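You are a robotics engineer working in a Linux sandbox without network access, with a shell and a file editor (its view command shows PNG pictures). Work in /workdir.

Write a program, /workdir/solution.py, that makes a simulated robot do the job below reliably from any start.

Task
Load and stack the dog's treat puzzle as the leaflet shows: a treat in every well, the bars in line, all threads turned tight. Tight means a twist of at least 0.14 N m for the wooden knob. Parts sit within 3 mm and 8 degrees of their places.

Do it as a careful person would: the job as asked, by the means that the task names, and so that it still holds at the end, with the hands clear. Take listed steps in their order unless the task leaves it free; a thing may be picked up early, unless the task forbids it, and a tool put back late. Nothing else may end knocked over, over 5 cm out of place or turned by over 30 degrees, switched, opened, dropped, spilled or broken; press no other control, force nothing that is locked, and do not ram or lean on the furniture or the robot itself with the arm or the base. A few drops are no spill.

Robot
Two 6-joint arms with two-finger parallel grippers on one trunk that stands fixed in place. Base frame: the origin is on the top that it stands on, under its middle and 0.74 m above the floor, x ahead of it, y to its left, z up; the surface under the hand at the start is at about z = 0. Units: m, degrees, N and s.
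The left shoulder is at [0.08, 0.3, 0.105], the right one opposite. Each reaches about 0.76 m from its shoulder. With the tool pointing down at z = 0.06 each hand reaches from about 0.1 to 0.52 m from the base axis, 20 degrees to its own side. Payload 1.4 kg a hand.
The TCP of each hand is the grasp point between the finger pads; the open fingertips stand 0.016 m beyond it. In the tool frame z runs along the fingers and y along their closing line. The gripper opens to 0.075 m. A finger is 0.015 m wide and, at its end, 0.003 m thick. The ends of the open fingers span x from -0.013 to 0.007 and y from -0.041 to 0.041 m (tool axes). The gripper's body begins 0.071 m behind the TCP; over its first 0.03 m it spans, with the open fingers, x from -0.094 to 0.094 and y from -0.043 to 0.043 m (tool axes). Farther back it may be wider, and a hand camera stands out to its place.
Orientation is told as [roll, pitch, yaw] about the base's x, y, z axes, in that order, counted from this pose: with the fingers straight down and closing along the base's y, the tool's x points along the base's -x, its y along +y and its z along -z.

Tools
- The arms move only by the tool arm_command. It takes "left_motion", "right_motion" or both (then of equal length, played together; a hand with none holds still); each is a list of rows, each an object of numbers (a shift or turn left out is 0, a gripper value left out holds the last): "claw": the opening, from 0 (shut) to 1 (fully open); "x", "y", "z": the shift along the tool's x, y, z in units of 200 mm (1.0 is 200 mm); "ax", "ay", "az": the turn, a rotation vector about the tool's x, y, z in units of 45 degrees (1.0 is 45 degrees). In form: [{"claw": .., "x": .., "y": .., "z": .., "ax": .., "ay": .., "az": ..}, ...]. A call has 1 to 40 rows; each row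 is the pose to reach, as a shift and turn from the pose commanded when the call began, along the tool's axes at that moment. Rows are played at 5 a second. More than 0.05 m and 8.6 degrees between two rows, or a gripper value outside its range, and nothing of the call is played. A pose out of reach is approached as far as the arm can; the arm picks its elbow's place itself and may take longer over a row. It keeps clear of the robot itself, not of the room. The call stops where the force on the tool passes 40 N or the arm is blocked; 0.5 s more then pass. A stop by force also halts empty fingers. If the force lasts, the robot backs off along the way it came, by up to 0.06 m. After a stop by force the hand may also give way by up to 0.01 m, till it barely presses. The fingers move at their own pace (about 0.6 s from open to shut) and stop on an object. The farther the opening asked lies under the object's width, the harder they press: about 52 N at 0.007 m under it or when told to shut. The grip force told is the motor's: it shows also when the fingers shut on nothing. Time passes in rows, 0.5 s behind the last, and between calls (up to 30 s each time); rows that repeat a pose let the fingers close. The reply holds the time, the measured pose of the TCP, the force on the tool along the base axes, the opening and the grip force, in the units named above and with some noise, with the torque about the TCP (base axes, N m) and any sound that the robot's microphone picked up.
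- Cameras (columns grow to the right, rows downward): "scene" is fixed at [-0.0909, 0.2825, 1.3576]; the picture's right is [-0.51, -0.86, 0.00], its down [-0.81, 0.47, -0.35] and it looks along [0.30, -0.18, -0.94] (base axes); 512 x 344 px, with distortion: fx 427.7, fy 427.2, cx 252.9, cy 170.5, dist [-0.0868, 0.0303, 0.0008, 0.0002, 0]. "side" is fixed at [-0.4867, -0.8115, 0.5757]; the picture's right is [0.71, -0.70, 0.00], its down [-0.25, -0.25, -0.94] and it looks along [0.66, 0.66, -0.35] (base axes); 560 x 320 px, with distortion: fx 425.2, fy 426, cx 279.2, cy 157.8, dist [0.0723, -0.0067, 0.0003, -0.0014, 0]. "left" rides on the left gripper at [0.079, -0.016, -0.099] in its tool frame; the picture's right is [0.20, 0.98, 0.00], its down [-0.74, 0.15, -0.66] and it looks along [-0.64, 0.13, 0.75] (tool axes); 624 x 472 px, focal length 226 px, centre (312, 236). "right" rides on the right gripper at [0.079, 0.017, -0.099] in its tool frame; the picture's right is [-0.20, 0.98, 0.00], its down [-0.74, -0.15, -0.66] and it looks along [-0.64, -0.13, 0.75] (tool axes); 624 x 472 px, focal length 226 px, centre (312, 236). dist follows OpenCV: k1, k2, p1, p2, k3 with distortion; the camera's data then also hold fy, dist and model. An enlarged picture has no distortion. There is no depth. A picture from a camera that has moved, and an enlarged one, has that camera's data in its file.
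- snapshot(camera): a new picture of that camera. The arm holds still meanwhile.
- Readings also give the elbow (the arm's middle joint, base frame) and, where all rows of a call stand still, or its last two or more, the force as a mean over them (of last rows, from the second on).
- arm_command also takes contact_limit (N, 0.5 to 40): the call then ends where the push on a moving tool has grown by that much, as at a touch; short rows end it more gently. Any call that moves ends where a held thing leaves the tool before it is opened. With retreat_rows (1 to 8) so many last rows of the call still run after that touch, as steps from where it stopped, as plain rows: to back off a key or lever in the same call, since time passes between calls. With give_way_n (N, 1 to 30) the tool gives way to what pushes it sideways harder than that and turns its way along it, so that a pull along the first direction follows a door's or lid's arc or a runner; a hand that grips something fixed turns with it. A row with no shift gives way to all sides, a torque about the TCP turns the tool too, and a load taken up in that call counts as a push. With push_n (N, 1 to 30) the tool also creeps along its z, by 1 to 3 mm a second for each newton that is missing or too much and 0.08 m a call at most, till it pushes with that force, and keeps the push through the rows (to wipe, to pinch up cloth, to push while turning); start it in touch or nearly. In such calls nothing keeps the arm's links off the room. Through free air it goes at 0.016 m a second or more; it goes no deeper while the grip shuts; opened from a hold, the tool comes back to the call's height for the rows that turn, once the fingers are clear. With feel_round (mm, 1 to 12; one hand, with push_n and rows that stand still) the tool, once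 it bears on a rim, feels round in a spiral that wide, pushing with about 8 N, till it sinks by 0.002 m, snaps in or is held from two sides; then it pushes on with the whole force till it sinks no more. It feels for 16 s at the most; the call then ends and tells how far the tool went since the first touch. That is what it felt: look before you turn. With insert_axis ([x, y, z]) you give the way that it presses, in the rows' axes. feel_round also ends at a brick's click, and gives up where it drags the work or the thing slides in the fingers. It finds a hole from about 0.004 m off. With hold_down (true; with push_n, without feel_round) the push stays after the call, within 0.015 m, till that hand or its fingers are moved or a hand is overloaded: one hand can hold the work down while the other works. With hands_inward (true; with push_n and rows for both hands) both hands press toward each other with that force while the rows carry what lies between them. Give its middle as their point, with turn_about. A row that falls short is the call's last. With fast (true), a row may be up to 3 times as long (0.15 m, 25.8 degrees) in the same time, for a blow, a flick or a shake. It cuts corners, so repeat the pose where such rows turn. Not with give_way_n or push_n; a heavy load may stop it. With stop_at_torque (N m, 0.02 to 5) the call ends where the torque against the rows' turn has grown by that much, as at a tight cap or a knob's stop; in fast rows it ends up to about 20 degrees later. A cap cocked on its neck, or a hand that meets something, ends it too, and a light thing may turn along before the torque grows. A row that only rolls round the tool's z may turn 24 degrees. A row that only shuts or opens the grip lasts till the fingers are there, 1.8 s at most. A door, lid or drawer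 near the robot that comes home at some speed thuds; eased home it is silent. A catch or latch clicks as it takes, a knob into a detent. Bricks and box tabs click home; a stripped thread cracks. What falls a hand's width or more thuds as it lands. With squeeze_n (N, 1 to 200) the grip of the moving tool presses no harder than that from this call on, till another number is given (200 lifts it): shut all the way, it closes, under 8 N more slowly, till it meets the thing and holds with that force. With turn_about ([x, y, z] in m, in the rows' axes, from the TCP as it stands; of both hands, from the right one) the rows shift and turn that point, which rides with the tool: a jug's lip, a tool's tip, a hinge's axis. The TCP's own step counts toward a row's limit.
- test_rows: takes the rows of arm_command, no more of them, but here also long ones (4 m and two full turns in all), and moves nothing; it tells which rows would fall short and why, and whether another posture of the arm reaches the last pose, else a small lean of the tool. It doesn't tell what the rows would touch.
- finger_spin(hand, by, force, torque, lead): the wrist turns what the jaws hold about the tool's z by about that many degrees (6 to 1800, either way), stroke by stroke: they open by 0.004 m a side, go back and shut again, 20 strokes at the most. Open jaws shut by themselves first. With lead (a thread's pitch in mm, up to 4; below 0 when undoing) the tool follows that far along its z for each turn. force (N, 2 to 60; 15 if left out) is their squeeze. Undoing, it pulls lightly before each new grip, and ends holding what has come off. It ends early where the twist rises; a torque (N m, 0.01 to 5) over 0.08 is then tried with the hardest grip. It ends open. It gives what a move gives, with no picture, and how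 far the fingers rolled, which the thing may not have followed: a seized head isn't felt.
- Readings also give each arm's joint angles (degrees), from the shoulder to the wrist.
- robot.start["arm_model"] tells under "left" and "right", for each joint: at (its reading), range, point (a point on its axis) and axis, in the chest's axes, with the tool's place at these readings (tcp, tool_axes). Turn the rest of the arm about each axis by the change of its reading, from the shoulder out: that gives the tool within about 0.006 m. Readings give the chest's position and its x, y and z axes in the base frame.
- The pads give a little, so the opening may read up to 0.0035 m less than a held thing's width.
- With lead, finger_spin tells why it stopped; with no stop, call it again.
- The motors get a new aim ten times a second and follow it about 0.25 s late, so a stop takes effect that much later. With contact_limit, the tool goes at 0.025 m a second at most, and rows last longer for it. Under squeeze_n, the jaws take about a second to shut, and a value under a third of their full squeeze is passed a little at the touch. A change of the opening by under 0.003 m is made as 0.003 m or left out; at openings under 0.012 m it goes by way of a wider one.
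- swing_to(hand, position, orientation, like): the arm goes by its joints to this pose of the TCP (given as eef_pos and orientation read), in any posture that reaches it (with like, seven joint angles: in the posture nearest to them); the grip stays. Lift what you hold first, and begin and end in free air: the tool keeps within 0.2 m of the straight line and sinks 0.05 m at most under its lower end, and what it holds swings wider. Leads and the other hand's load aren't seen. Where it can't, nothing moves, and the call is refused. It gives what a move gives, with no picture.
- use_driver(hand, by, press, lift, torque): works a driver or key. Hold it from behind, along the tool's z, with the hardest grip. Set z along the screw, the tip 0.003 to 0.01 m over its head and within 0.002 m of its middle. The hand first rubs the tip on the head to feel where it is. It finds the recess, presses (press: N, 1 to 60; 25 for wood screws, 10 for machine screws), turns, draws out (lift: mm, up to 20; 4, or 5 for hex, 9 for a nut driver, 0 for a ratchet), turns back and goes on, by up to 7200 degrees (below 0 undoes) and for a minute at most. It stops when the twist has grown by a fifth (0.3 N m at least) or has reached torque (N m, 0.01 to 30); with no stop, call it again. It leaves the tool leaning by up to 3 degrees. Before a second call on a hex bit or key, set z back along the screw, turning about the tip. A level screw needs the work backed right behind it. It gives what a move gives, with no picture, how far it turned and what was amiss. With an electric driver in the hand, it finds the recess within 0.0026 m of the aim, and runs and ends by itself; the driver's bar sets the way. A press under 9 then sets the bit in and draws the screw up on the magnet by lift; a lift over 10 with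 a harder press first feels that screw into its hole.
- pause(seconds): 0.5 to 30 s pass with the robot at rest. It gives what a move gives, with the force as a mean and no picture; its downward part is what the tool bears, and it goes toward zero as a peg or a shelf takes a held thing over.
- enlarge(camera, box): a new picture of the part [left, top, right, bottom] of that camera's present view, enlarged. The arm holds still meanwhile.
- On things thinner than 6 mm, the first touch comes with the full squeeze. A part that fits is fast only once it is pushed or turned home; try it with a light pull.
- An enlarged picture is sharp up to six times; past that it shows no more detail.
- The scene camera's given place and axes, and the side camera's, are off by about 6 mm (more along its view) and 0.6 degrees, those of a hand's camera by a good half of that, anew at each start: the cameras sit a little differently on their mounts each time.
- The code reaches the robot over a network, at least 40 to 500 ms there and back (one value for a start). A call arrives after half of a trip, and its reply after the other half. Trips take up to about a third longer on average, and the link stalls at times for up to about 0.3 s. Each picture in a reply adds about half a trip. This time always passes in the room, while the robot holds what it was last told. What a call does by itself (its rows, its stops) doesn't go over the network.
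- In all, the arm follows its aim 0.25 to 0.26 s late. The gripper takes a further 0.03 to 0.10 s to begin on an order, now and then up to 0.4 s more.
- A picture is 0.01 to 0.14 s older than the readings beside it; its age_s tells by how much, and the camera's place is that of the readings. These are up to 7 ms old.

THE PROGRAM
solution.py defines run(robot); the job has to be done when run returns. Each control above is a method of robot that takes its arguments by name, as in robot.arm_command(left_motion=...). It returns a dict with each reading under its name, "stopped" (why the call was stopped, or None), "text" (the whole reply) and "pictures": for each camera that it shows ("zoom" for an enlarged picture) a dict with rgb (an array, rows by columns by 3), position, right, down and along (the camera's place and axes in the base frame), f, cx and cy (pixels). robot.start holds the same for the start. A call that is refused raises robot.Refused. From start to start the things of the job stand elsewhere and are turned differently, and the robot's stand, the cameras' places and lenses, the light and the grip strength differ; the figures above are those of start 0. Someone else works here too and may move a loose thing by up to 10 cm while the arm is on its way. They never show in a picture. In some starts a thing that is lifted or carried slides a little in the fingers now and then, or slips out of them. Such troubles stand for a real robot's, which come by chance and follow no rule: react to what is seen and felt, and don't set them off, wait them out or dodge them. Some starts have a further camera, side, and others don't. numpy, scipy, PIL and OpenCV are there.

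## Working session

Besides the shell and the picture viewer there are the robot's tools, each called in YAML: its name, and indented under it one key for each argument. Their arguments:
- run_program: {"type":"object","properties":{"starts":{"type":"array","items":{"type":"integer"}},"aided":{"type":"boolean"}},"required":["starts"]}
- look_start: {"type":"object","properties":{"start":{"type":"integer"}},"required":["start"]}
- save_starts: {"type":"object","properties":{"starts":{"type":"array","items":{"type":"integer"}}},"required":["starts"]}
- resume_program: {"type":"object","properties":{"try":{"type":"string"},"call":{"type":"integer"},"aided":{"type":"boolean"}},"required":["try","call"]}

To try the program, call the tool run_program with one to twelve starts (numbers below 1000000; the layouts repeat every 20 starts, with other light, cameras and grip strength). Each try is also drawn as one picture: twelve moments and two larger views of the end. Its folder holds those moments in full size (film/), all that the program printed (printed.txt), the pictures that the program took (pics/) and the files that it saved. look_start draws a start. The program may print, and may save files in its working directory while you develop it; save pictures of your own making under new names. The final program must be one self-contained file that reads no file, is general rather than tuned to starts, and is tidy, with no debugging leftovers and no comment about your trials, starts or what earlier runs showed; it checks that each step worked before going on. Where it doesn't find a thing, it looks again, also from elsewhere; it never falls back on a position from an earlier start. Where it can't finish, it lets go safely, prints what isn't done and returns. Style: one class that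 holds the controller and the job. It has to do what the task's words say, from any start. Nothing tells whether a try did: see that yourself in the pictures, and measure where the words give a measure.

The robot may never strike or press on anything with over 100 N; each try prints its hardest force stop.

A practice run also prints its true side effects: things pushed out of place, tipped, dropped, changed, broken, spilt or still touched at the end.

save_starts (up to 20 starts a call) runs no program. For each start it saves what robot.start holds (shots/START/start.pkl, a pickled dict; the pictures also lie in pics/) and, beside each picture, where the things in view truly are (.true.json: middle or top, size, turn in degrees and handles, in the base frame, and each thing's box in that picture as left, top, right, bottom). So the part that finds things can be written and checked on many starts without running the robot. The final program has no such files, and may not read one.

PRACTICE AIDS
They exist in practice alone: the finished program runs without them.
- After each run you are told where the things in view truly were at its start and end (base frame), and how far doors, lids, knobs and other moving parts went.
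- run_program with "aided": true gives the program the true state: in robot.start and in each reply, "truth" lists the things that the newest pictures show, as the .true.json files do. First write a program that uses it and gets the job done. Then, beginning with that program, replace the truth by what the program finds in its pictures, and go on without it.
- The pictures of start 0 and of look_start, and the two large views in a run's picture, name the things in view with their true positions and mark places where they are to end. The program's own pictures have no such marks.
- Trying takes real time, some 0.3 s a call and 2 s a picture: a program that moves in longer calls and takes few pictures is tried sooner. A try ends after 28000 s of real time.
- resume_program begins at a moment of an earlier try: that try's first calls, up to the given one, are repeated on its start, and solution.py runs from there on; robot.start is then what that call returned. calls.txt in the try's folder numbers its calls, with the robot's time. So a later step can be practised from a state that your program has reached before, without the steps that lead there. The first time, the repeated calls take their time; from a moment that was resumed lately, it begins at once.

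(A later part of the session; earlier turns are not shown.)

```bash
cd /workdir && cat build.sh && cat src/00_head.py src/10_core.py src/20_motion.py
```

```text
#!/bin/bash
# build.sh final | dev [experiment.py]
cd /workdir
cat src/*.py > dev/prog.py
cat dev/prog.py dev/harness.py > dev/devprog.py
if [ "$1" = final ]; then cp dev/prog.py solution.py; else cat dev/devprog.py $2 > solution.py; fi
python3 -c "import ast;ast.parse(open('solution.py').read())"
"""Loads and stacks the dog's treat puzzle.

The scene camera finds the things. Edge models of the parts, fitted to the pictures, feed one Kalman
filter that holds the poses of all things together with the errors of the arms and cameras. The arms
are driven in joint space with their friction compensated, and every step is checked by eye.
"""
from collections import Counter, namedtuple
from contextlib import suppress
from types import SimpleNamespace

import cv2
import numpy as np
from scipy.ndimage import distance_transform_edt
from scipy.optimize import linprog
from scipy.spatial.transform import Rotation

HANDS = ("left", "right")
DOWN = np.diag([-1.0, 1.0, -1.0, 1.0])
FULL_OPENING = 0.075
JOINTS = [0, 1, 3, 4, 5, 6]
FRICTION_LAG = np.radians([0.38, 0, 0.55, 0.38, 0.3, 0.3])
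LAG_PER_METRE_OF_REACH = np.radians([0, 1.8, 0, 0, 0, 0])
LEAST_ELBOW_BEND = np.radians(36)
SHOULDER_PLAY = np.radians(0.14)
WOBBLE = np.radians([0.08, 0.05, 0.05, 0.1, 0.1, 0.1])
NUDGE = 1e-6

WORKSPACE = np.array([[0.08, 0.6], [-0.56, 0.6]])
WELL_OFFSET = 0.068
WELL_DEPTH = 0.017
POST_TOP = 0.099
TRAY_FLOOR = 0.004
FINGERTIP = np.array([0.003, 0, 0.016])

# Colours as the logarithms of red over green and of green over blue; the glossy bars' are taken pale, as in glare.
COLOURS = {"beige": (0.28, 0.5), "brown": (0.49, 0.35), "green": (-0.2, 0.75), "grey": (0.06, 0.1),
           "blue": (-0.25, -0.33), "yellow": (0.2, 0.95), "red": (0.72, 0.1)}
# Each thing's kind and colour.
SORTS = {"treat tray": ("treat tray", "grey"), "parts tray": ("parts tray", "grey"), "base": ("base", "beige"),
         "blue bar": ("bar", "blue"), "yellow bar": ("bar", "yellow"), "red bar": ("cover", "red"),
         "knob": ("knob", "beige"),
         **{f"{colour} treat {i}": ("treat", colour) for colour in ("beige", "brown", "green") for i in (1, 2)}}
FURNISHINGS = ("treat tray", "parts tray", "base")
BARS = ("blue bar", "yellow bar", "red bar")
LARGE = FURNISHINGS + BARS

# The leaflet's steps: what goes on what, how far along its length and how far above its underside.
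Seat = namedtuple("Seat", "part support along height")
SEATS = [Seat("beige treat", "base", WELL_OFFSET, 0.028 - WELL_DEPTH),
         Seat("beige treat", "base", -WELL_OFFSET, 0.028 - WELL_DEPTH),
         Seat("blue bar", "base", 0, 0.028),
         Seat("brown treat", "blue bar", WELL_OFFSET, 0.022 - WELL_DEPTH),
         Seat("brown treat", "blue bar", -WELL_OFFSET, 0.022 - WELL_DEPTH),
         Seat("yellow bar", "base", 0, 0.05),
         Seat("green treat", "yellow bar", WELL_OFFSET, 0.022 - WELL_DEPTH),
         Seat("green treat", "yellow bar", -WELL_OFFSET, 0.022 - WELL_DEPTH),
         Seat("red bar", "base", 0, 0.072),
         Seat("knob", "base", 0, 0.086)]
COVER_SEAT, KNOB_SEAT = SEATS[-2:]

# Ways to take each kind of part: the tool's turn, the fingertips' shift and height, the part's width there, the room
# to leave between it and the two fingers, and the tool's tilts about the closing line (best first).
Grip = namedtuple("Grip", "turn shift tip width plays tilts")
TREAT_PLAYS = ((0.0075, 0.0075), (0.004, 0.004), (0.0018, 0.007), (0.007, 0.0018))
GRIPS = {"treat": [Grip(0, 0, 0.005, 0.017, TREAT_PLAYS, (20, 15, 25, 10, 30, 35, 0, -12)),
                   Grip(90, 0, 0.0045, 0.035, TREAT_PLAYS, (20, 10, 30, 0, -12)),
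                   Grip(90, 0.003, 0.0045, 0.035, TREAT_PLAYS, (20, 10, 30, 0)),
                   Grip(0, 0, 0.007, 0.0125, TREAT_PLAYS[2:], (20, 10))],
         "bar": [Grip(0, 0, 0.005, 0.056, ((0.008, 0.008),), (10, 0, 20, 30, -12))],
         "cover": [Grip(0, 0, 0.004, 0.056, ((0.008, 0.008),), (10, 0, 20, 30, -12))],
         "knob": [Grip(0, -0.003, 0.007, 0.035, ((0.01, 0.01), (0.005, 0.005)), (0, 10, 20, 30))],
         **{kind: [Grip(90, 0, tip, 0.035, TREAT_PLAYS, (35, 30, 40)),
                   Grip(-90, -0.003, tip, 0.035, TREAT_PLAYS, (-20, -15, -25))]
            for kind, tip in (("toppled treat", 0.0045), ("toppled knob", 0.009))}}
RIGHTING_TURN = np.radians(57)
HOVER = {"treat": 0.03, "bar": 0.035, "cover": 0.035, "knob": 0.04}
SQUEEZE = {"treat": 20, "bar": 200, "cover": 200, "knob": 30}
Hold = namedtuple("Hold", "ease key hand grasp opening")
NEAR_VIEW = (0.17, 0.19, 0.21)
FAR_VIEW = (0.26, 0.24, 0.22)

ALLOWED_SHIFT = 0.003
ALLOWED_TURN = 8
THREAD_LENGTH = 0.008
HALF_STROKE = np.radians(100)
LEAST_TWIST = 0.2
FINAL_TWIST = 0.28
MOST_SETBACKS = 6


def frame(position=(0, 0, 0), rotvec=(0, 0, 0)):
    """Homogeneous transforms; leading dimensions are kept."""
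    position, rotvec = np.broadcast_arrays(np.asarray(position, float), np.asarray(rotvec, float))
    pose = np.tile(np.eye(4), position.shape[:-1] + (1, 1))
    pose[..., :3, :3] = Rotation.from_rotvec(rotvec.reshape(-1, 3).copy()).as_matrix().reshape(rotvec.shape + (3,))
    pose[..., :3, 3] = position
    return pose


def turn(axis, angle):
    return frame(rotvec=np.multiply.outer(angle, np.eye(3)["xyz".index(axis)]))


def up(height):
    return frame(np.multiply.outer(height, [0, 0, 1]))


def disc(x, y, radius, bottom, top):
    return (x, y, radius, radius, radius, bottom, top)


def shape(solids, holes=(), spacing=0.005, fillet=0.0, folds=2):
    """Upright prisms (x, y, half length, half width, corner radius, bottom, top) grown by a fillet, less holes."""
    small, (bottom, top) = solids[0][2] < 0.02, solids[0][5:]
    return SimpleNamespace(solids=solids, holes=holes, spacing=spacing, fillet=fillet, small=small,
                           height=top + fillet, rim=(bottom + top) / 2 if small else top, posture=np.eye(4),
                           symmetries=turn("z", np.arange(folds) * 2 * np.pi / folds))


def toppled(form, degrees, middle, folds):
    """A small shape rolled onto its side, with its middle at the given height."""
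    posture = up(middle) @ turn("x", np.radians(degrees)) @ up(-form.rim)
    return SimpleNamespace(**dict(vars(form), posture=posture, rim=middle, height=1.5 * middle,
                                  symmetries=form.symmetries[:folds]))


def wells(top):
    return [disc(side * WELL_OFFSET, 0, 0.022, top - WELL_DEPTH, top) for side in (1, -1)]


def tray(half_length, half_width):
    return shape([(0, 0, half_length, half_width, 0.012, 0.002, 0.0135)],
                 [(0, 0, half_length - 0.0025, half_width - 0.0025, 0.006, TRAY_FLOOR, 0.014)], 0.006, 0.0005)


SHAPES = {
    "base": shape([(0, 0, 0.12, 0.055, 0.025, 0.003, 0.028), disc(0, 0, 0.006, 0.028, 0.085),
                   disc(0, 0, 0.004, 0.087, POST_TOP)], wells(0.028)),
    "bar": shape([(0, 0, 0.1, 0.028, 0.0205, 0, 0.022)], wells(0.022) + [disc(0, 0, 0.0066, -0.01, 0.022)]),
    "cover": shape([(0, 0, 0.1, 0.028, 0.0205, 0, 0.014)], [disc(0, 0, 0.0066, -0.01, 0.014)]),
    "treat": shape([(0, 0, 0.0125, 0.0031, 0.001, 0.0025, 0.0105)]
                   + [disc(x, y, 0.0029, 0.0025, 0.0105) for x in (-0.0119, 0.0119) for y in (-0.0041, 0.0041)],
                   spacing=0.0008, fillet=0.0025),
    "knob": shape([disc(0, 0, 0.0143, 0.018, 0.0285), disc(0, 0, 0.009, 0.0022, 0.016)],
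                  spacing=0.0015, fillet=0.003, folds=12),
    "treat tray": tray(0.1195, 0.0995),
    "parts tray": tray(0.1345, 0.1245),
}
SHAPES["toppled treat"] = toppled(SHAPES["treat"], 90, 0.0095, folds=2)
SHAPES["toppled knob"] = toppled(SHAPES["knob"], 68, 0.0194, folds=1)

# Straight stretches of one finger's outline, in the tool frame with y counted from its pad.
FINGER_EDGES = 1e-3 * np.array([[[6.8, 3.55, 11], [6.8, 6.77, -7]],
                                [[7.05, 9.57, -17], [7.15, 17.46, -36]],
                                [[-16.5, 0.17, 2], [-37.9, 1.56, -22]],
                                [[6.1, 0.5, 16], [6.1, 1.1, 16]]])
# Cuts through one finger: z, least x, greatest x, thickness.
FINGER_CUTS = 1e-3 * np.array([[16, -0.5, 6.3, 2.7], [2, -16.5, 6.8, 5.2], [-13, -30, 7, 8], [-27, -43, 7, 13.7],
                               [-42, -68, 7, 20], [-48, -94, 7, 22], [-60, -94, 7, 22]])


def inverse(pose):
    return np.linalg.inv(pose)


def rotvec_of(pose):
    return Rotation.from_matrix(pose[..., :3, :3].reshape(-1, 3, 3)).as_rotvec().reshape(pose.shape[:-2] + (3,))


def heading(pose):
    return np.arctan2(pose[..., 1, 0], pose[..., 0, 0])


def lean(pose):
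    return np.arccos(np.clip(pose[..., 2, 2], -1, 1))


def wrap(angle, period=2 * np.pi):
    return (angle + period / 2) % period - period / 2


def apply(pose, points):
    return points @ np.swapaxes(pose[..., :3, :3], -1, -2) + pose[..., None, :3, 3]


def unit(vectors):
    return vectors / (np.linalg.norm(vectors, axis=-1, keepdims=True) + 1e-12)


def prism_distance(prism, points):
    x, y, half_length, half_width, radius, bottom, top = prism
    along = np.abs(points[..., 0] - x) - half_length + radius
    across = np.abs(points[..., 1] - y) - half_width + radius
    side = np.hypot(np.maximum(along, 0), np.maximum(across, 0)) + np.minimum(np.maximum(along, across), 0) - radius
    end = np.maximum(bottom - points[..., 2], points[..., 2] - top)
    return np.hypot(np.maximum(side, 0), np.maximum(end, 0)) + np.minimum(np.maximum(side, end), 0)


def shape_distance(form, points):
    """Signed distance of points, given in the shape's own frame."""
    points = apply(inverse(form.posture), points)
    distance = np.min([prism_distance(solid, points) for solid in form.solids], axis=0) - form.fillet
    for hole in form.holes:
        distance = np.maximum(distance, -prism_distance(hole[:6] + (1.0,), points))
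    return distance


def outline(prism, spacing):
    """Points around a prism at height 0 and their outward normals."""
    x, y, half_length, half_width, radius = prism[:5]
    core = np.array([half_length - radius, half_width - radius, 0])
    count = max(4, round(np.pi / 2 * radius / spacing))
    points, normals = [], []
    for quarter in range(4):
        angles = (quarter + np.append(np.arange(count) + 0.5, [count, count + 0.5]) / count) * np.pi / 2
        ways = np.stack([np.cos(angles), np.sin(angles), 0 * angles], axis=1)
        corner, following = core * np.sign(ways[0]), core * np.sign(ways[-1])
        steps = round(np.linalg.norm(following - corner) / spacing)
        points += [corner] * count + [corner + (following - corner) * (i + 0.5) / steps for i in range(steps)]
        normals += list(ways[:count]) + [ways[count]] * steps
    return np.array(points) + radius * np.array(normals) + [x, y, 0], np.array(normals)


def footprint(form):
    """Points around a shape's underside, a little way in from its edge."""
    rings = [(*outline(solid, 2 * form.spacing), [0, 0, height])
             for solid in form.solids[:None if form.small else 1] for height in solid[5:]]
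    points = np.vstack([points - (0.001 if form.small else 0.007) * normals + lift for points, normals, lift in rings])
    return np.unique(apply(form.posture, points) * [1, 1, 0], axis=0)


def sight_gap(form, points, eye):
    """How closely the eye's lines of sight through points pass a shape."""
    return shape_distance(form, points[:, None] + np.linspace(-0.03, 0.03, 31)[:, None] * unit(eye)).min(axis=1)


def edge_points(form, eye):
    """The edges that an eye may see, as rows of point, tangent and outward direction."""
    rows, z, eye = [], np.array([0, 0, 1.0]), apply(inverse(form.posture), eye)[0]
    for solid in form.solids:
        points, normals = outline(solid, form.spacing)
        bottom, top = solid[5:]
        facing = np.sum((eye - points) * normals, axis=1)
        for height, way in ((bottom, -z), (top, z)):
            beyond = (eye - z * height) @ way
            outward = unit(normals * abs(beyond) + np.outer(np.abs(facing), way))
            rows.append(np.stack([points + z * height, np.cross(z, normals), outward], axis=1)[facing * beyond < 0])
        if not form.fillet:
            rows.append(np.stack([points + z * top, np.cross(z, normals), normals], axis=1)[facing > 0])
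        offset = eye - [solid[0], solid[1], eye[2]]
        if solid[2] == solid[4] and np.linalg.norm(offset) > 2 * solid[4]:
            for side in (1, -1):
                normal = turn("z", side * np.arccos(solid[4] / np.linalg.norm(offset)))[:3, :3] @ unit(offset)
                for height in np.arange(bottom + form.spacing, top - form.spacing / 2, 1.5 * form.spacing):
                    rows.append([[[solid[0], solid[1], height] + solid[4] * normal, z, normal]])
    for hole in [] if form.fillet else form.holes:
        points, normals = outline(hole, 0.6 * form.spacing)
        rows.append(np.stack([points + z * hole[6], np.cross(z, normals), z + 0 * normals], axis=1))
    rows = np.concatenate(rows) @ form.posture[:3, :3].T
    rows[:, 0] += form.posture[:3, 3] + form.fillet * rows[:, 2]
    return rows


class TreatPuzzleJob:
    """The controller and the job."""

    def __init__(self, robot):
        self.robot = robot
        self.reply = robot.start
        self.random = np.random.default_rng(0)
        self.arms, self.mounts = {}, {"scene": self.stated_camera("scene")}
        for hand in HANDS:
            self.set_up_arm(hand)
        self.seated, self.tight = {}, False
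        self.attempts = Counter()
        self.forget_all()

    # ---- Kinematics ----

    def set_up_arm(self, hand):
        """Reduces the arm's model to a planar linkage, with points written as radius + i * height."""
        start = self.robot.start
        model = start["arm_model"][hand]
        joints = np.radians(model["at"])[JOINTS]
        points = np.array(model["point"])[JOINTS] + start["chest position"]
        axes = np.array(model["axis"])[JOINTS]
        tool = frame(np.add(model["tcp"], start["chest position"]), rotvec_of(np.transpose(model["tool_axes"])))
        wrist = points[4] + axes[4] * np.dot(points[5] - points[4], axes[4])
        linkage = np.vstack([points[1:4], wrist]) - points[0]
        linkage = linkage @ np.cross(axes[1], [0, 0, 1]) + 1j * linkage[:, 2]
        self.arms[hand] = SimpleNamespace(
            foot=points[0], shoulder=linkage[0], links=np.diff(linkage) * np.exp(1j * np.cumsum(joints[1:4])),
            signs=np.sign([axes[0, 2], axes[4, 0], axes[5, 2]]), tip=tool[:3, :3].T @ (tool[:3, 3] - wrist),
            limits=np.radians(model["range"])[JOINTS].T, joints=joints, command=tool, load=np.zeros(6), source=None)
        self.mounts[hand] = inverse(tool) @ self.stated_camera(hand)

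    def forward(self, hand, joints):
        """The tool's pose as the robot reads it at these joint angles."""
        arm = self.arms[hand]
        pitches = np.cumsum(joints[..., 1:4], axis=-1)
        wrist = arm.shoulder + np.sum(arm.links * np.exp(-1j * pitches), axis=-1)
        return (frame(arm.foot) @ turn("z", arm.signs[0] * joints[..., 0])
< truncated lines 310-339 >
...uter(errors[..., 3], [0.24, 0, -0.045])
        return offsets, frame(arm.foot + shift, errors[..., 9:12]) @ frame(-arm.foot)

    def tool_at(self, hand, joints, state=None):
        """Where the tool truly is at these joint angles."""
        offsets, displacement = self.arm_errors(hand, joints, self.state if state is None else state)
        return displacement @ self.forward(hand, joints + offsets)

    def joints_for(self, hand, pose):
        """The joint angles that truly put the tool at this pose."""
        joints = self.backward(hand, inverse(self.arm_errors(hand, np.zeros(6), self.state)[1]) @ pose)
        return joints - self.arm_errors(hand, joints, self.state)[0]

    def stretch(self, hand, pose):
        return np.linalg.norm(pose[..., :2, 3] - self.arms[hand].foot[:2], axis=-1)

    def joint_room(self, hand, joints):
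        """How far the joints are from a limit, in degrees; 4 mm from the robot's own body count as a degree."""
        arm = self.arms[hand]
        spheres = apply(self.forward(hand, joints), np.array([[0.091, self.mounts[hand][1, 3], -0.088],
                                                              [-0.038, 0, -0.05]]))
        from_foot = np.linalg.norm(spheres - np.clip(spheres, [*arm.foot[:2], 0], [*arm.foot[:2], 0.09]), axis=-1)
        from_trunk = np.linalg.norm(spheres[..., :2], axis=-1)
        body = np.minimum(from_foot - [0.077, 0.14], from_trunk - [0.05, 0.09]).min(axis=-1)
        limits = np.minimum(joints - arm.limits[0], arm.limits[1] - joints).min(axis=-1)
        return np.minimum(np.degrees(np.minimum(limits, joints[..., 2] - LEAST_ELBOW_BEND)), body / 0.004)

    # ---- What is believed about the things ----

    def forget_all(self):
        self.state, self.covariance, self.slots = np.zeros(0), np.zeros((0, 0)), {}
        self.things, self.missing = {}, set(SORTS)
        self.kinds = {name: kind for name, (kind, _) in SORTS.items()}
        self.leaflet_foot, self.calibrated = np.inf, False
        self.reset_belief("scene mount", np.r_[0.005, 0.005, 0.009, np.radians([0.5, 0.5, 0.5])])
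        for hand in HANDS:
            # Errors: joint zeros, the foot's shift and tilt, the shoulder's sag, the camera's place on the hand.
            self.reset_belief(hand, np.r_[np.radians([0.5, 0.3, 0.3, 3.5, 1.5, 2]), 0.005, 0.004, 0.005,
                                          np.radians([0.3, 0.5, 0.01, 0.15])])
            self.reset_belief(hand + " mount", np.r_[0.0025, 0.0025, 0.004, np.radians([0.25, 0.25, 0.25])])
            self.reset_belief(hand + " wobble", WOBBLE)

    def reset_belief(self, name, spread):
        if name not in self.slots:
            self.slots[name] = np.arange(len(spread)) + len(self.state)
            self.state = np.pad(self.state, (0, len(spread)))
            self.covariance = np.pad(self.covariance, (0, len(spread)))
        self.fade_belief(name, 0, spread)

    def fade_belief(self, name, kept, spread):
        slot = self.slots[name]
        self.state[slot] *= kept
        self.covariance[slot, :] *= kept
        self.covariance[:, slot] *= kept
        self.covariance[slot, slot] += (1 - kept ** 2) * np.square(spread)

    def believe(self, name, pose, millimetres, degrees, parent=None):
        """Enters a thing at a pose in the base frame; from now on it rides with its parent, a hand or a thing."""
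        self.things[name] = SimpleNamespace(parent=parent, anchor=inverse(self.pose(parent)) @ pose)
        self.reset_belief(name, np.r_[1e-3 * np.array(millimetres), np.radians(degrees)])

    def doubt(self, name, millimetres, degrees):
        """Allows for a thing having moved."""
        slot = self.slots[name]
        self.covariance[slot, slot] += np.square(np.r_[1e-3 * np.array(millimetres), np.radians(degrees)])

    @staticmethod
    def nudged(state):
        """A state with each of its entries nudged in turn, and last as it is: for taking slopes."""
        return state + NUDGE * np.eye(len(state) + 1, len(state))

    def observe(self, slopes, misses, noise):
        """A filter update from a few measured numbers."""
        spread = slopes @ self.covariance
        gain = np.linalg.solve(spread @ slopes.T + noise ** 2 * np.eye(len(slopes)), spread).T
        self.state, self.covariance = self.state + gain @ misses, self.covariance - gain @ spread

    def pose(self, name, state=None):
        """The true pose of a hand's tool, or of the middle of a thing's underside."""
        state = self.state if state is None else state
        if name is None:
            return np.eye(4)
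        if name in HANDS:
            return self.tool_at(name, self.arms[name].joints, state)
        thing, error = self.things[name], state[..., self.slots[name]]
        return self.pose(thing.parent, state) @ thing.anchor @ frame(error[..., :3], error[..., 3:])

    def form(self, name):
        return SHAPES[self.kinds[name]]

    def upright(self, name):
        return self.kinds[name] == SORTS[name][0]

    def corners(self, name):
        """Points around the bottom and top of a thing, in its own frame."""
        form = self.form(name)
        rings = [(outline(solid, 0.01), height) for solid in form.solids
                 for height in (solid[5] - form.fillet, solid[6] + form.fillet)]
        return apply(form.posture, np.vstack([points + form.fillet * normals + [0, 0, height]
                                              for (points, normals), height in rings]))

    def held_by(self, hand):
        return next((name for name, thing in self.things.items() if thing.parent == hand), None)

    def opening(self, hand):
        return self.reply[hand + "_opening"]

    def present(self, ignored=()):
        return [name for name in self.things if name not in self.missing and name not in ignored]

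    def distance_to(self, names, points):
        """The signed distance of points from the nearest of the things, up to 4 cm."""
        distance = np.full(points.shape[:-1], 0.04)
        for name in names:
            form, pose = self.form(name), self.pose(name)
            near = np.sum((points - pose[:3, 3]) ** 2, axis=-1) < (np.hypot(*form.solids[0][2:4]) + 0.06) ** 2
            distance[near] = np.minimum(distance[near], shape_distance(form, apply(inverse(pose), points[near])))
        return distance

    # ---- Moving ----

    def take_reading(self, reply, swung=None, way=0):
        """Updates the joint angles, refined by the finer position reading and less the shoulder's play."""
        self.reply = reply
        for hand, arm in self.arms.items():
            joints = np.radians(reply[hand + "_joint angles"])[JOINTS]
            places = self.forward(hand, joints + 1e-5 * np.eye(7, 6))[:, :3, 3]
            slope = (places[:6] - places[6]) / 1e-5
            miss = np.array(reply[hand + "_eef_pos"]) - places[6]
            joints += slope @ np.linalg.solve(slope.T @ slope + 0.04 * np.eye(3), miss)
            joints[0] += np.clip(-way if hand == swung else arm.joints[0] - joints[0], -SHOULDER_PLAY, SHOULDER_PLAY)
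            self.fade_belief(hand + " wobble", np.exp(-np.linalg.norm(joints - arm.joints) / 0.5), WOBBLE)
            arm.joints = joints

    def follow(self, hand, path, opening=None, touching=False, **options):
        """Plays a row per set of joint angles, each joint led by the lag that its friction causes."""
        arm = self.arms[hand]
        for first in range(0, len(path), 39):
            part = path[first:first + 39]
            lag = FRICTION_LAG + LAG_PER_METRE_OF_REACH * self.stretch(hand, self.forward(hand, part[-1]))
            commands, previous, ways = [], arm.joints, np.zeros(6)
            for joints in part:
                moving = np.abs(joints - previous) > np.radians(0.1)
                ways = np.where(moving, np.sign(joints - previous), ways)
                previous = np.where(moving, joints, previous)
                commands.append(joints + ways * lag + arm.load)
            commands = np.clip(commands + commands[-1:], arm.limits[0] + 0.01, arm.limits[1] - 0.01)
            poses = self.forward(hand, commands)
            steps = inverse(arm.command) @ poses
            rows = [dict(zip(("x", "y", "z", "ax", "ay", "az"), row))
                    for row in np.c_[steps[:, :3, 3] / 0.2, rotvec_of(steps) / np.radians(45)].tolist()]
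            if opening is not None:
                rows[0]["claw"] = min(opening / FULL_OPENING, 1.0)
            swung = hand if np.ptp(np.append(part[:, 0], arm.joints[0])) > 3 * SHOULDER_PLAY else None
            self.take_reading(self.robot.arm_command(**{hand + "_motion": rows}, **options), swung, ways[0])
            if self.reply["stopped"] or any("out of reach" in key for key in self.reply):
                self.lose_command(hand)
                return False
            arm.command = poses[-1]
            if not touching:
                misses = commands[-1] - arm.joints - ways * lag - arm.load
                arm.load += 0.35 * np.abs(ways) * np.clip(misses, -0.025, 0.025)
        return True

    def lose_command(self, hand):
        """After a call that ended on its own, the robot aims at about where it stands."""
        arm = self.arms[hand]
        arm.command, arm.load = self.forward(hand, arm.joints), np.zeros(6)

    def eased(self, hand, waypoints, speed):
        """Joint angles per row along waypoints, starting and ending gently."""
        poses = self.forward(hand, waypoints)
        steps = inverse(poses[:-1]) @ poses[1:]
        rows = np.maximum(np.linalg.norm(steps[:, :3, 3], axis=1) * 5 / speed,
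                          np.linalg.norm(rotvec_of(steps), axis=1) / np.radians(6))
        marks = np.append(0, np.cumsum(rows + 1e-9))
        count = int(marks[-1]) + (3 if marks[-1] > 0.5 else 1)
        pace = np.minimum(1, np.minimum(np.arange(count) + 1, np.arange(count)[::-1] + 0.5) / 2)
        wanted = np.cumsum(pace) / pace.sum() * marks[-1]
        return np.stack([np.interp(wanted, marks, column) for column in waypoints.T], axis=1)

    def straight(self, hand, pose, speed=0.06, **options):
        """Moves the tool along a straight line."""
        here = self.pose(hand)
        step = inverse(here) @ pose
        shares = np.linspace(0, 1, 9)[:, None]
        waypoints = self.joints_for(hand, here @ frame(shares * step[:3, 3], shares * rotvec_of(step)))
        return self.follow(hand, self.eased(hand, waypoints, speed), **options)

    def settle(self, hand, pose, tolerance=0.001):
        """Corrects the tool's pose in free air. The large joints move in jerks, so the wrist does the last bit."""
        arm = self.arms[hand]
        for _ in range(5):
            places = self.tool_at(hand, arm.joints + 1e-5 * np.eye(7, 6))[:, :3, 3]
            miss, step = pose[:3, 3] - places[6], self.joints_for(hand, pose) - arm.joints
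            if abs(miss[2]) > 1.5 * tolerance or np.abs(step).max() > np.radians(1.5):
                step[np.abs(step) < min(np.radians(0.2), 0.7 * np.abs(step[1:3]).max())] = 0
            elif np.linalg.norm(miss[:2]) > tolerance:
                step = np.r_[0, 0, 0, np.linalg.solve((places[3:5] - places[6])[:, :2].T / 1e-5, miss[:2]), 0]
            else:
                break
            if np.linalg.norm(miss) > 0.012 or not self.follow(hand, arm.joints[None] + step):
                break

    def set_grip(self, hand, opening, **options):
        row = {"claw": float(np.clip(opening / FULL_OPENING, 0, 1))}
        self.take_reading(self.robot.arm_command(**{hand + "_motion": [row] * 4}, **options))
        if self.reply["stopped"]:
            self.lose_command(hand)

    @staticmethod
    def hand_points(opening):
        """Points on the surface of the fingers, the gripper's body and the camera, in the tool frame."""
        cuts = np.array([np.interp(np.linspace(0, 6, 16), np.arange(7), column) for column in FINGER_CUTS.T]).T
        fingers = [(x, side * (opening / 2 + y), z) for z, back, front, thickness in cuts for side in (1, -1)
                   for x in np.linspace(back, front, 2 + int((front - back) / 0.012)) for y in (0, thickness)]
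        body = [(x, y, -0.06) for x in np.linspace(-0.094, 0.007, 9) for y in np.linspace(-0.045, 0.045, 9)]
        camera = [(0.087 + x, y, -0.109 + z) for x, z in ((0.02, 0), (0.01, 0.01), (0, 0.02), (-0.01, 0.01), (-0.02, 0),
                                                          (-0.04, -0.008), (-0.06, -0.008))
                  for y in np.linspace(-0.032, 0.032, 5)]
        return np.array(fingers + body + camera)

    def clearance(self, poses, points, ignored=()):
        """For each tool pose, how far points that ride with the tool stay from everything else."""
        points = apply(poses, points)
        x, y, z = np.moveaxis(points, -1, 0)
        leaflet = 0.9 * (self.leaflet_foot - x) + 0.4 * z
        trunk = np.hypot(x, y) - 0.05
        things = self.distance_to(self.present(ignored), points)
        return np.min([z, leaflet, trunk, things], axis=(0, -1))

    def travel(self, hand, goal, opening=None):
        """Goes to joint angles by the lowest way that keeps the hand and its load clear."""
        arm, held = self.arms[hand], self.held_by(hand)
        points = self.hand_points(max(self.opening(hand), opening or 0))
        if held:
            load = np.vstack([self.corners(held), self.corners(held) * [1, 0.3, 1]])
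            points = np.vstack([points, apply(inverse(self.pose(hand)) @ self.pose(held), load)])
        ends = self.tool_at(hand, np.array([arm.joints, goal]))
        at_ends = self.clearance(ends, points, [held])
        routes = []
        for height in np.arange(0.14 if "base" in self.missing else 0.05, 0.2, 0.015):
            raised = self.joints_for(hand, up(np.maximum(height - ends[:, 2, 3], 0)) @ ends)
            raised = np.clip(raised, arm.limits[0] + 0.03, arm.limits[1] - 0.03)
            waypoints = np.vstack([np.linspace(a, b, 6) for a, b in zip([arm.joints, *raised], [*raised, goal])])
            poses = self.tool_at(hand, self.eased(hand, waypoints, 0.05))
            from_ends = np.linalg.norm(poses[:, None, :2, 3] - ends[:, :2, 3], axis=-1)
            wanted = np.minimum(0.016, (at_ends - 0.002 + 0.2 * from_ends).min(axis=1))
            routes.append(((self.clearance(poses, points, [held]) - wanted).min(), waypoints))
            if routes[-1][0] > 0:
                break
        waypoints = max(routes, key=lambda route: route[0])[1]
        if not self.follow(hand, self.eased(hand, waypoints, 0.12 if held else 0.17), opening):
            raise RuntimeError(f"the {hand} arm was stopped on its way ({self.reply['stopped']})")

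    def park(self, hand):
        """Folds the arm to its own side, out of the scene camera's view of the things."""
        arm = self.arms[hand]
        goal = np.radians([95 * arm.signs[0] * np.sign(arm.foot[1]), -5, 100, 82, 90, 0])
        if np.abs(goal - arm.joints).max() > 0.1:
            self.travel(hand, goal)
```

```bash
cd /workdir && cat src/30_vision.py src/50_plan.py
```

```text
    # ---- Measuring in pictures ----

    def stated_camera(self, camera):
        picture = self.robot.start["pictures"][camera]
        return frame(picture["position"], rotvec_of(np.transpose([picture[k] for k in ("right", "down", "along")])))

    def camera_pose(self, camera, state=None):
        state = self.state if state is None else state
        error = state[..., self.slots[camera + " mount"]]
        carrier = self.pose(camera if camera in HANDS else None, state)
        return carrier @ self.mounts[camera] @ frame(error[..., :3], error[..., 3:])

    def view(self, camera, points, margin):
        """A new picture, enlarged so that it shows the points and a margin around them."""
        whole = self.robot.start["pictures"][camera]
        local = apply(inverse(self.camera_pose(camera)), np.array(points, float))
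        local[:, 2] = np.maximum(local[:, 2], 0.03)
        local = np.vstack([local + [margin, margin, 0], local - [margin, margin, 0]])
        lens = np.array([[whole["f"], 0, whole["cx"]], [0, whole["f"], whole["cy"]], [0, 0, 1.0]])
        spots = cv2.projectPoints(local, np.zeros(3), np.zeros(3), lens, np.array(whole.get("dist", [0] * 5), float))[0]
        size = np.array(whole["rgb"].shape[1::-1])
        spots = np.clip(spots[:, 0], 0, size)
        half = size / 2 * max((np.ptp(spots, axis=0) / size).max(), 1 / 3 if camera in HANDS else 1 / 6)
        middle = np.clip((spots.min(axis=0) + spots.max(axis=0)) / 2, half, size - half)
        box = np.rint(np.r_[middle - half, middle + half]).astype(int).tolist()
        picture = self.robot.enlarge(camera=camera, box=box)["pictures"]["zoom"]
        rgb = cv2.GaussianBlur(np.asarray(picture["rgb"], np.float32), (0, 0), 0.8)
        return SimpleNamespace(camera=camera, pose=self.camera_pose(camera), rgb=rgb, logs=np.log(rgb + 5),
                               size=np.array(rgb.shape[1::-1]), focal=picture["f"],
                               centre=np.array([picture["cx"], picture["cy"]]) - 0.5)

    @staticmethod
    def pixels(view, points):
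        """Projects points given in the camera's frame."""
        return view.centre + view.focal * points[..., :2] / np.maximum(points[..., 2:], 1e-3)

    @staticmethod
    def sample(image, pixels):
        return cv2.remap(image, pixels.astype(np.float32), None, cv2.INTER_CUBIC, borderMode=cv2.BORDER_REPLICATE)

    def open_to_view(self, view, points):
        """Which points lie inside the picture and not behind the camera's own hand."""
        free = np.zeros(view.size[::-1], np.uint8)
        free[4:-4, 4:-4] = 1
        into_camera = inverse(self.camera_pose(view.camera))
        if view.camera in HANDS:
            half = self.opening(view.camera) / 2
            lumps = [[(x, side * (half + y), z) for z, back, front, thickness in FINGER_CUTS[i:i + 2]
                      for x in (back, front) for y in (0, thickness)] for i in range(6) for side in (1, -1)]
            lumps.append([(x, y, z) for x in (-0.094, 0.007) for y in (-0.05, 0.05) for z in (-0.055, -0.12)])
            for lump in lumps:
                corners = self.pixels(view, apply(into_camera @ self.pose(view.camera), np.array(lump)))
                cv2.fillConvexPoly(free, cv2.convexHull(np.rint(corners).astype(np.int32)), 0)
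            free = cv2.erode(free, np.ones((5, 5), np.uint8))
        column, row = np.clip(np.rint(self.pixels(view, apply(into_camera, points))), 0, view.size - 1).astype(int).T
        return free[row, column] > 0

    def visible_edges(self, view, name):
        """Points and tangents, in their own frame, of the edges of a thing or of a hand's fingers."""
        if name in HANDS:
            rows = [[a + share * (b - a) + [0, self.opening(name) / 2, 0], unit(b - a)]
                    for a, b in FINGER_EDGES for share in np.linspace(0, 1, 2 + int(np.linalg.norm(b - a) / 0.002))]
            return np.vstack([rows, np.multiply(rows, [1, -1, 1])])
        pose, eye = self.pose(name), self.camera_pose(view.camera)[:3, 3]
        edges = edge_points(self.form(name), apply(inverse(pose), eye)[0])
        edges = edges[self.open_to_view(view, apply(pose, edges[:, 0]))]
        probes = apply(pose, edges[:, 0] + 0.0003 * edges[:, 2])[:, None]
        reach = np.append(np.arange(0, 0.01, 0.001), np.arange(0.01, 0.28, 0.003))[:, None]
        seen = self.distance_to({name, *self.present()}, probes + reach * unit(eye - probes)).min(axis=1) > 0
        if self.form(name).fillet:
            seen &= self.distance_to([name], probes - reach[:20] * unit(eye - probes)).min(axis=1) > 0
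        return edges[seen, :2]

    def project_edges(self, view, name, edges, state):
        """Pixels and normals of the edge points, and how the pixels change with the state."""
        states = self.nudged(state)
        relative = inverse(self.camera_pose(view.camera, states)) @ self.pose(name, states)
        places = self.pixels(view, apply(relative, edges[:, 0]))
        ahead = self.pixels(view, apply(relative[-1], edges[:, 0] + 1e-4 * edges[:, 1]))
        normals = unit(ahead - places[-1])[:, ::-1] * [1, -1]
        return places[-1], normals, np.moveaxis(places[:-1] - places[-1], 0, -1) / NUDGE

    @staticmethod
    def edge_maps(rgb):
        """How clearly each pixel lies on an edge, for eight directions of the edge's normal."""
        logs = np.log(np.maximum(rgb, 0) + 15)
        across, down = (cv2.Sobel(logs, cv2.CV_32F, *order) / 8 for order in ((1, 0), (0, 1)))
        slopes = np.array([np.linalg.norm(np.cos(a) * across + np.sin(a) * down, axis=2)
                           for a in np.arange(8) * np.pi / 8], np.float32)
        return np.maximum(slopes - np.roll(slopes, 4, axis=0), 0) / (slopes + 0.04)

    def rough_fit(self, view, name, edges):
        """The state, among those that the belief allows, that best lays the model over the picture's edges."""
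        places, normals, slopes = self.project_edges(view, name, edges, self.state)
        values, vectors = np.linalg.eigh(self.covariance)
        root = vectors * np.sqrt(np.maximum(values, 0))
        _, sizes, modes = np.linalg.svd(slopes.reshape(-1, len(root)) @ root, full_matrices=False)
        sizes = sizes / np.sqrt(len(places))
        if sizes[0] < 1:
            return self.state
        modes, sizes = root @ modes[sizes > 0.4].T, sizes[sizes > 0.4]
        chosen = self.random.permutation(len(places))[:160]
        places, shifts = places[chosen], slopes[chosen] @ modes
        bins = np.rint(np.arctan2(normals[chosen, 1], normals[chosen, 0]) * 8 / np.pi).astype(int) % 8
        maps = self.edge_maps(view.rgb)
        draws = 1.2 * self.random.standard_normal((6000, len(sizes)))
        for blur in (4, 3, 2, 1.5, 1, 0.7):
            blurred = np.array([cv2.GaussianBlur(layer, (0, 0), blur) for layer in maps])
            spots = np.clip(np.rint(places[..., None] + shifts @ draws.T), 0, view.size[:, None] - 1).astype(int)
            scores = blurred[bins[:, None], spots[:, 1], spots[:, 0]].mean(axis=0)
            best = draws[np.argsort(-scores * np.exp(-0.004 * np.sum(draws ** 2, axis=1)))[:40]]
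            scatter = self.random.standard_normal((2400, len(sizes))) * np.minimum(0.5, 0.6 * blur / sizes)
            draws = np.vstack([best, np.repeat(best, 60, axis=0) + scatter])
        return self.state + modes @ best[0]

    def nearest_edges(self, view, places, normals, reach):
        """How far along each normal the picture's edge lies, and whether there is one."""
        steps = np.arange(-reach - 1, reach + 1.01, 0.25)
        lines = places[:, None] + steps[:, None] * normals[:, None]
        sideways = normals[:, None, ::-1] * [1, -1]
        colours = sum(self.sample(view.rgb, lines + side * sideways) for side in (-1, 0, 1)) / 3
        slopes = np.linalg.norm(colours[:, 4:] - colours[:, :-4], axis=2) / (colours.mean(axis=(1, 2))[:, None] + 15)
        middle, steps = slopes[:, 1:-1], steps[3:-3]
        peaks = (middle >= slopes[:, :-2]) & (middle >= slopes[:, 2:]) & (middle > 0.03)
        best = np.argmax(peaks * middle * np.exp(-0.5 * (steps / reach) ** 2), axis=1)
        return steps[best], peaks.any(axis=1)

    def fit(self, view, name):
        """One filter update: the share of the thing's edges that was found, the new state and its covariance."""
        before = self.state
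        edges = self.visible_edges(view, name)
        if len(edges) > 20:
            self.state = self.rough_fit(view, name, edges)
            edges = self.visible_edges(view, name)
        state, self.state = self.state, before
        if len(edges) <= 20:
            return 0, before, self.covariance
        scale = view.focal / (inverse(self.camera_pose(view.camera)) @ self.pose(name))[2, 3]
        noise = np.hypot(0.4, 0.00018 * scale)
        # A tray's flared wall has no sharp edge.
        trust = min(1, (3 if "tray" in name else 30) / len(edges)) / noise ** 2
        for reach in noise * np.array([8, 6, 4, 4, 4]):
            places, normals, slopes = self.project_edges(view, name, edges, state)
            gaps, found = self.nearest_edges(view, places, normals, reach)
            slopes = np.einsum("pi,pis->ps", normals, slopes)
            wanted, misses = gaps + slopes @ (state - before), gaps / 2
            for _ in range(3):
                weights = found * trust / (1 + (3 * misses / reach) ** 2) ** 2
                information = slopes.T @ (weights[:, None] * slopes)
                covariance = np.linalg.solve(np.eye(len(state)) + self.covariance @ information, self.covariance)
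                state = before + covariance @ slopes.T @ (weights * wanted)
                misses = wanted - slopes @ (state - before)
        gaps, found = self.nearest_edges(view, *self.project_edges(view, name, edges, state)[:2], 8 * noise)
        found &= np.abs(gaps) < (6 if "tray" in name else 2.3) * noise
        # A bar's long sides still match when it has slid along itself, so the edges across it count half.
        ways = edges[:, 1, :2] ** 2 + 0.01
        return np.mean(found @ ways / ways.sum(axis=0)), state, (covariance + covariance.T) / 2

    def measure(self, view, name):
        """Updates the belief from a picture if the thing is recognised in it."""
        share, state, covariance = self.fit(view, name)
        recognised = share > (0.7 if name in BARS else 0.52)
        if recognised:
            self.state, self.covariance = state, covariance
        return recognised

    def view_of(self, camera, names, margin=0.012):
        return self.view(camera, np.vstack([apply(self.pose(name), self.corners(name)) for name in names]), margin)

    def look(self, camera, names, margin=0.012, also=()):
        """Takes a picture of the things and measures them; returns those that were recognised."""
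        view = self.view_of(camera, names, margin)
        return [name for name in [*names, *also] if self.measure(view, name)]

    # ---- Planning ----

    def seat_pose(self, seat):
        return self.pose(seat.support) @ frame([seat.along, 0, seat.height])

    def misfit(self, name, goal):
        """How far a thing is from a pose: sideways, in height, and in degrees of turn."""
        offset = inverse(goal) @ self.pose(name)
        turned = np.abs(heading(offset @ self.form(name).symmetries)).min()
        return np.linalg.norm(offset[:2, 3]), offset[2, 3], np.degrees(turned)

    def in_seat(self, name, seat):
        sideways, height, _ = self.misfit(name, self.seat_pose(seat))
        level = self.upright(name) and lean(self.pose(name)) < 0.15
        return level and sideways < 0.007 and height < (0.011 if name == "knob" else 0.003)

    @staticmethod
    def drop_of(seat):
        """From how high above its seat a part is lowered."""
        return WELL_DEPTH + 0.01 if seat.along else POST_TOP + 0.006 - seat.height

    def nearer_hand(self, pose):
        return min(HANDS, key=lambda hand: self.stretch(hand, pose))

    def reach(self, hand, poses, rise):
        """Rates tool poses and the way down to them: below 0 they can't be taken, at 1 they leave room to spare."""
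        room = np.min([self.joint_room(hand, self.joints_for(hand, up(h) @ poses)) for h in (0, rise)], axis=0)
        return np.minimum(np.minimum((room - 1.5) / 5, (0.58 - self.stretch(hand, poses)) / 0.15), 1)

    def space(self, poses, opening, rise, name):
        """Rates in the same way the room that the open hand has beside the thing that it goes for."""
        way = up(np.linspace(0, rise, 5)) @ poses[..., None, :, :]
        return np.minimum((self.clearance(way, self.hand_points(opening), [name]).min(axis=-1) - 0.0005) / 0.003, 1)

    def holds(self, name, pose, drop=None):
        """Rates every way to take a thing at a pose or, given a drop, to set it down there."""
        rise, holds = drop or HOVER[SORTS[name][0]], []
        for grip in GRIPS[self.kinds[name]][:1 if drop else None]:
            grasps = (self.form(name).symmetries @ turn("z", np.radians(grip.turn)) @ frame([grip.shift, 0, grip.tip])
                      @ turn("y", -np.radians(grip.tilts))[:, None] @ DOWN @ frame(-FINGERTIP))
            # Nothing else may get between the fingers.
            between = FINGERTIP - [0, 0, 0.002] + np.outer(np.linspace(-1, 1, 25), [0, grip.width / 2 + 0.0005, 0])
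            plays = [(0.0025, 0.0025)] if drop else grip.plays
            grasps = np.array([grasps @ frame([0, (one - other) / 2, 0]) for one, other in plays])
            spaces = []
            for play, tools in zip(plays, pose @ grasps):
                gap = between * [1, 1 + sum(play) / grip.width, 1]
                blocked = 0 if drop else self.clearance(tools, gap, [name]) < -0.001
                spaces.append(np.minimum(self.space(tools, grip.width + sum(play), rise, name) - blocked,
                                         1 if drop else np.interp(min(play), (0.0005, 0.004, 0.0075), (0, 0.9, 1))))
            for hand in HANDS:
                eases = np.minimum(spaces, self.reach(hand, pose @ grasps[0], rise)) + 0.05 * (np.array(spaces) - 1)
                eases -= 0.02 * np.abs(self.joints_for(hand, pose @ grasps[0])[..., 5])
                for i, tilt in enumerate(grip.tilts):
                    play, side = np.unravel_index(eases[:, i].argmax(), eases[:, i].shape)
                    key = (name, hand, grip, tilt)
                    holds.append(Hold(eases[play, i, side] - 0.02 * i - 0.2 * self.attempts[key],
                                      key, hand, grasps[play, i, side], grip.width + sum(plays[play])))
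        return holds

    def choose_hold(self, name, seat):
        """The best way to get a part to its seat: a rating, the hold to take it with, and perhaps one to change to."""
        takings = self.holds(name, self.pose(name))
        if not self.upright(name):
            return max(((hold.ease, hold, None) for hold in takings), key=lambda plan: plan[0])
        settings = self.holds(name, self.seat_pose(seat), self.drop_of(seat))
        second = max(settings, key=lambda hold: hold.ease)
        plans = []
        for hold, setting in zip(takings, settings):
            plans.append((min(hold.ease, setting.ease) + 0.05 * (hold.ease + setting.ease), hold, None))
        for hold in takings:
            plans.append((min(hold.ease, second.ease, 0.45) - 0.25 + 0.05 * (hold.ease + second.ease), hold, second))
        return max(plans, key=lambda plan: plan[0])

    def free_spot(self, name, holds):
        """A pose on the table or in a tray, clear of everything, that suits each of the holds."""
        form, cell = self.form(name), 0.005
        xs, ys = (np.arange(*span, cell) for span in WORKSPACE)
        grid = np.stack(np.broadcast_arrays(xs[:, None], ys, 0.009), axis=-1)
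        free = self.distance_to(self.present([name]), grid) > 0.003
        room = cell * distance_transform_edt(np.pad(free & (grid[..., 0] < self.leaflet_foot), 1))[1:-1, 1:-1]
        places = grid[::4, ::4][(room[::4, ::4] > 0.04) & (np.abs(grid[::4, ::4, 1]) < 0.35)]
        places[:, 2] = self.ground(places, name)
        turns = turn("z", np.radians(np.arange(0, 360 / len(form.symmetries), 20)))
        poses = (frame(places)[:, None] @ turns).reshape(-1, 4, 4)
        cells = np.rint((apply(poses, footprint(form))[..., :2] - WORKSPACE[:, 0]) / cell).astype(int)
        room = room[tuple(np.clip(cells, 0, np.array(room.shape) - 1).T)].min(axis=0)
        ratings = np.minimum((room - 0.015) / 0.025, 1)
        for hold in holds:
            tools = poses[:, None] @ form.symmetries @ hold.grasp
            eases = np.minimum(self.reach(hold.hand, tools, 0.04), ratings[:, None])
            likely = eases >= 0.6 * eases.max()
            eases[likely] = np.minimum(eases[likely], self.clearance(
                up(0.01) @ tools[likely], self.hand_points(hold.opening)[::3], [name]) / 0.012)
            ratings = eases.max(axis=1)
        return poses[np.argmax(ratings - 0.5 * np.linalg.norm(poses[:, :3, 3] - self.pose(name)[:3, 3], axis=1))]

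    def beside(self, hand, pose):
        """Joint angles a little to the side of a pose, from where the camera sees past the held part."""
        step = -np.sign(self.mounts[hand][1, 3]) * (self.opening(hand) + 0.003) * pose[:3, 1]
        poses = frame(turn("z", np.radians([0, 45, -45, 180, 135, -135]))[:, :3, :3] @ step) @ pose
        joints = self.joints_for(hand, poses)
        clear = self.clearance(poses, self.hand_points(self.opening(hand)), [self.held_by(hand)])
        return joints[np.argmax(np.minimum(np.minimum(self.joint_room(hand, joints) / 2, clear / 0.005), 1))]

    def vantage(self, hand, point, distances):
        """Joint angles from which the hand's camera looks down on a point as steeply as there is room for."""
        offset = point - self.arms[hand].foot
        leans = np.radians(np.arange(0, 45, 5))[:, None, None]
        rays = np.sin(leans + 0.45) * [-1, 0, 0] + np.cos(leans + 0.45) * [0, 0, 1]
        poses = (frame(point, [0, 0, np.arctan2(offset[1], offset[0])])
                 @ frame(rays * np.array(distances)[:, None], leans * [0, -1, 0])
                 @ DOWN @ frame(-self.mounts[hand][:3, 3])).reshape(-1, 4, 4)
        joints = self.joints_for(hand, poses)
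        clear = self.clearance(self.tool_at(hand, joints), self.hand_points(FULL_OPENING))
        best = np.argmax(np.minimum(np.minimum(self.joint_room(hand, joints) / 4, clear / 0.02), 1))
        return joints[best] if clear[best] > 0.003 else self.arms[hand].joints
```

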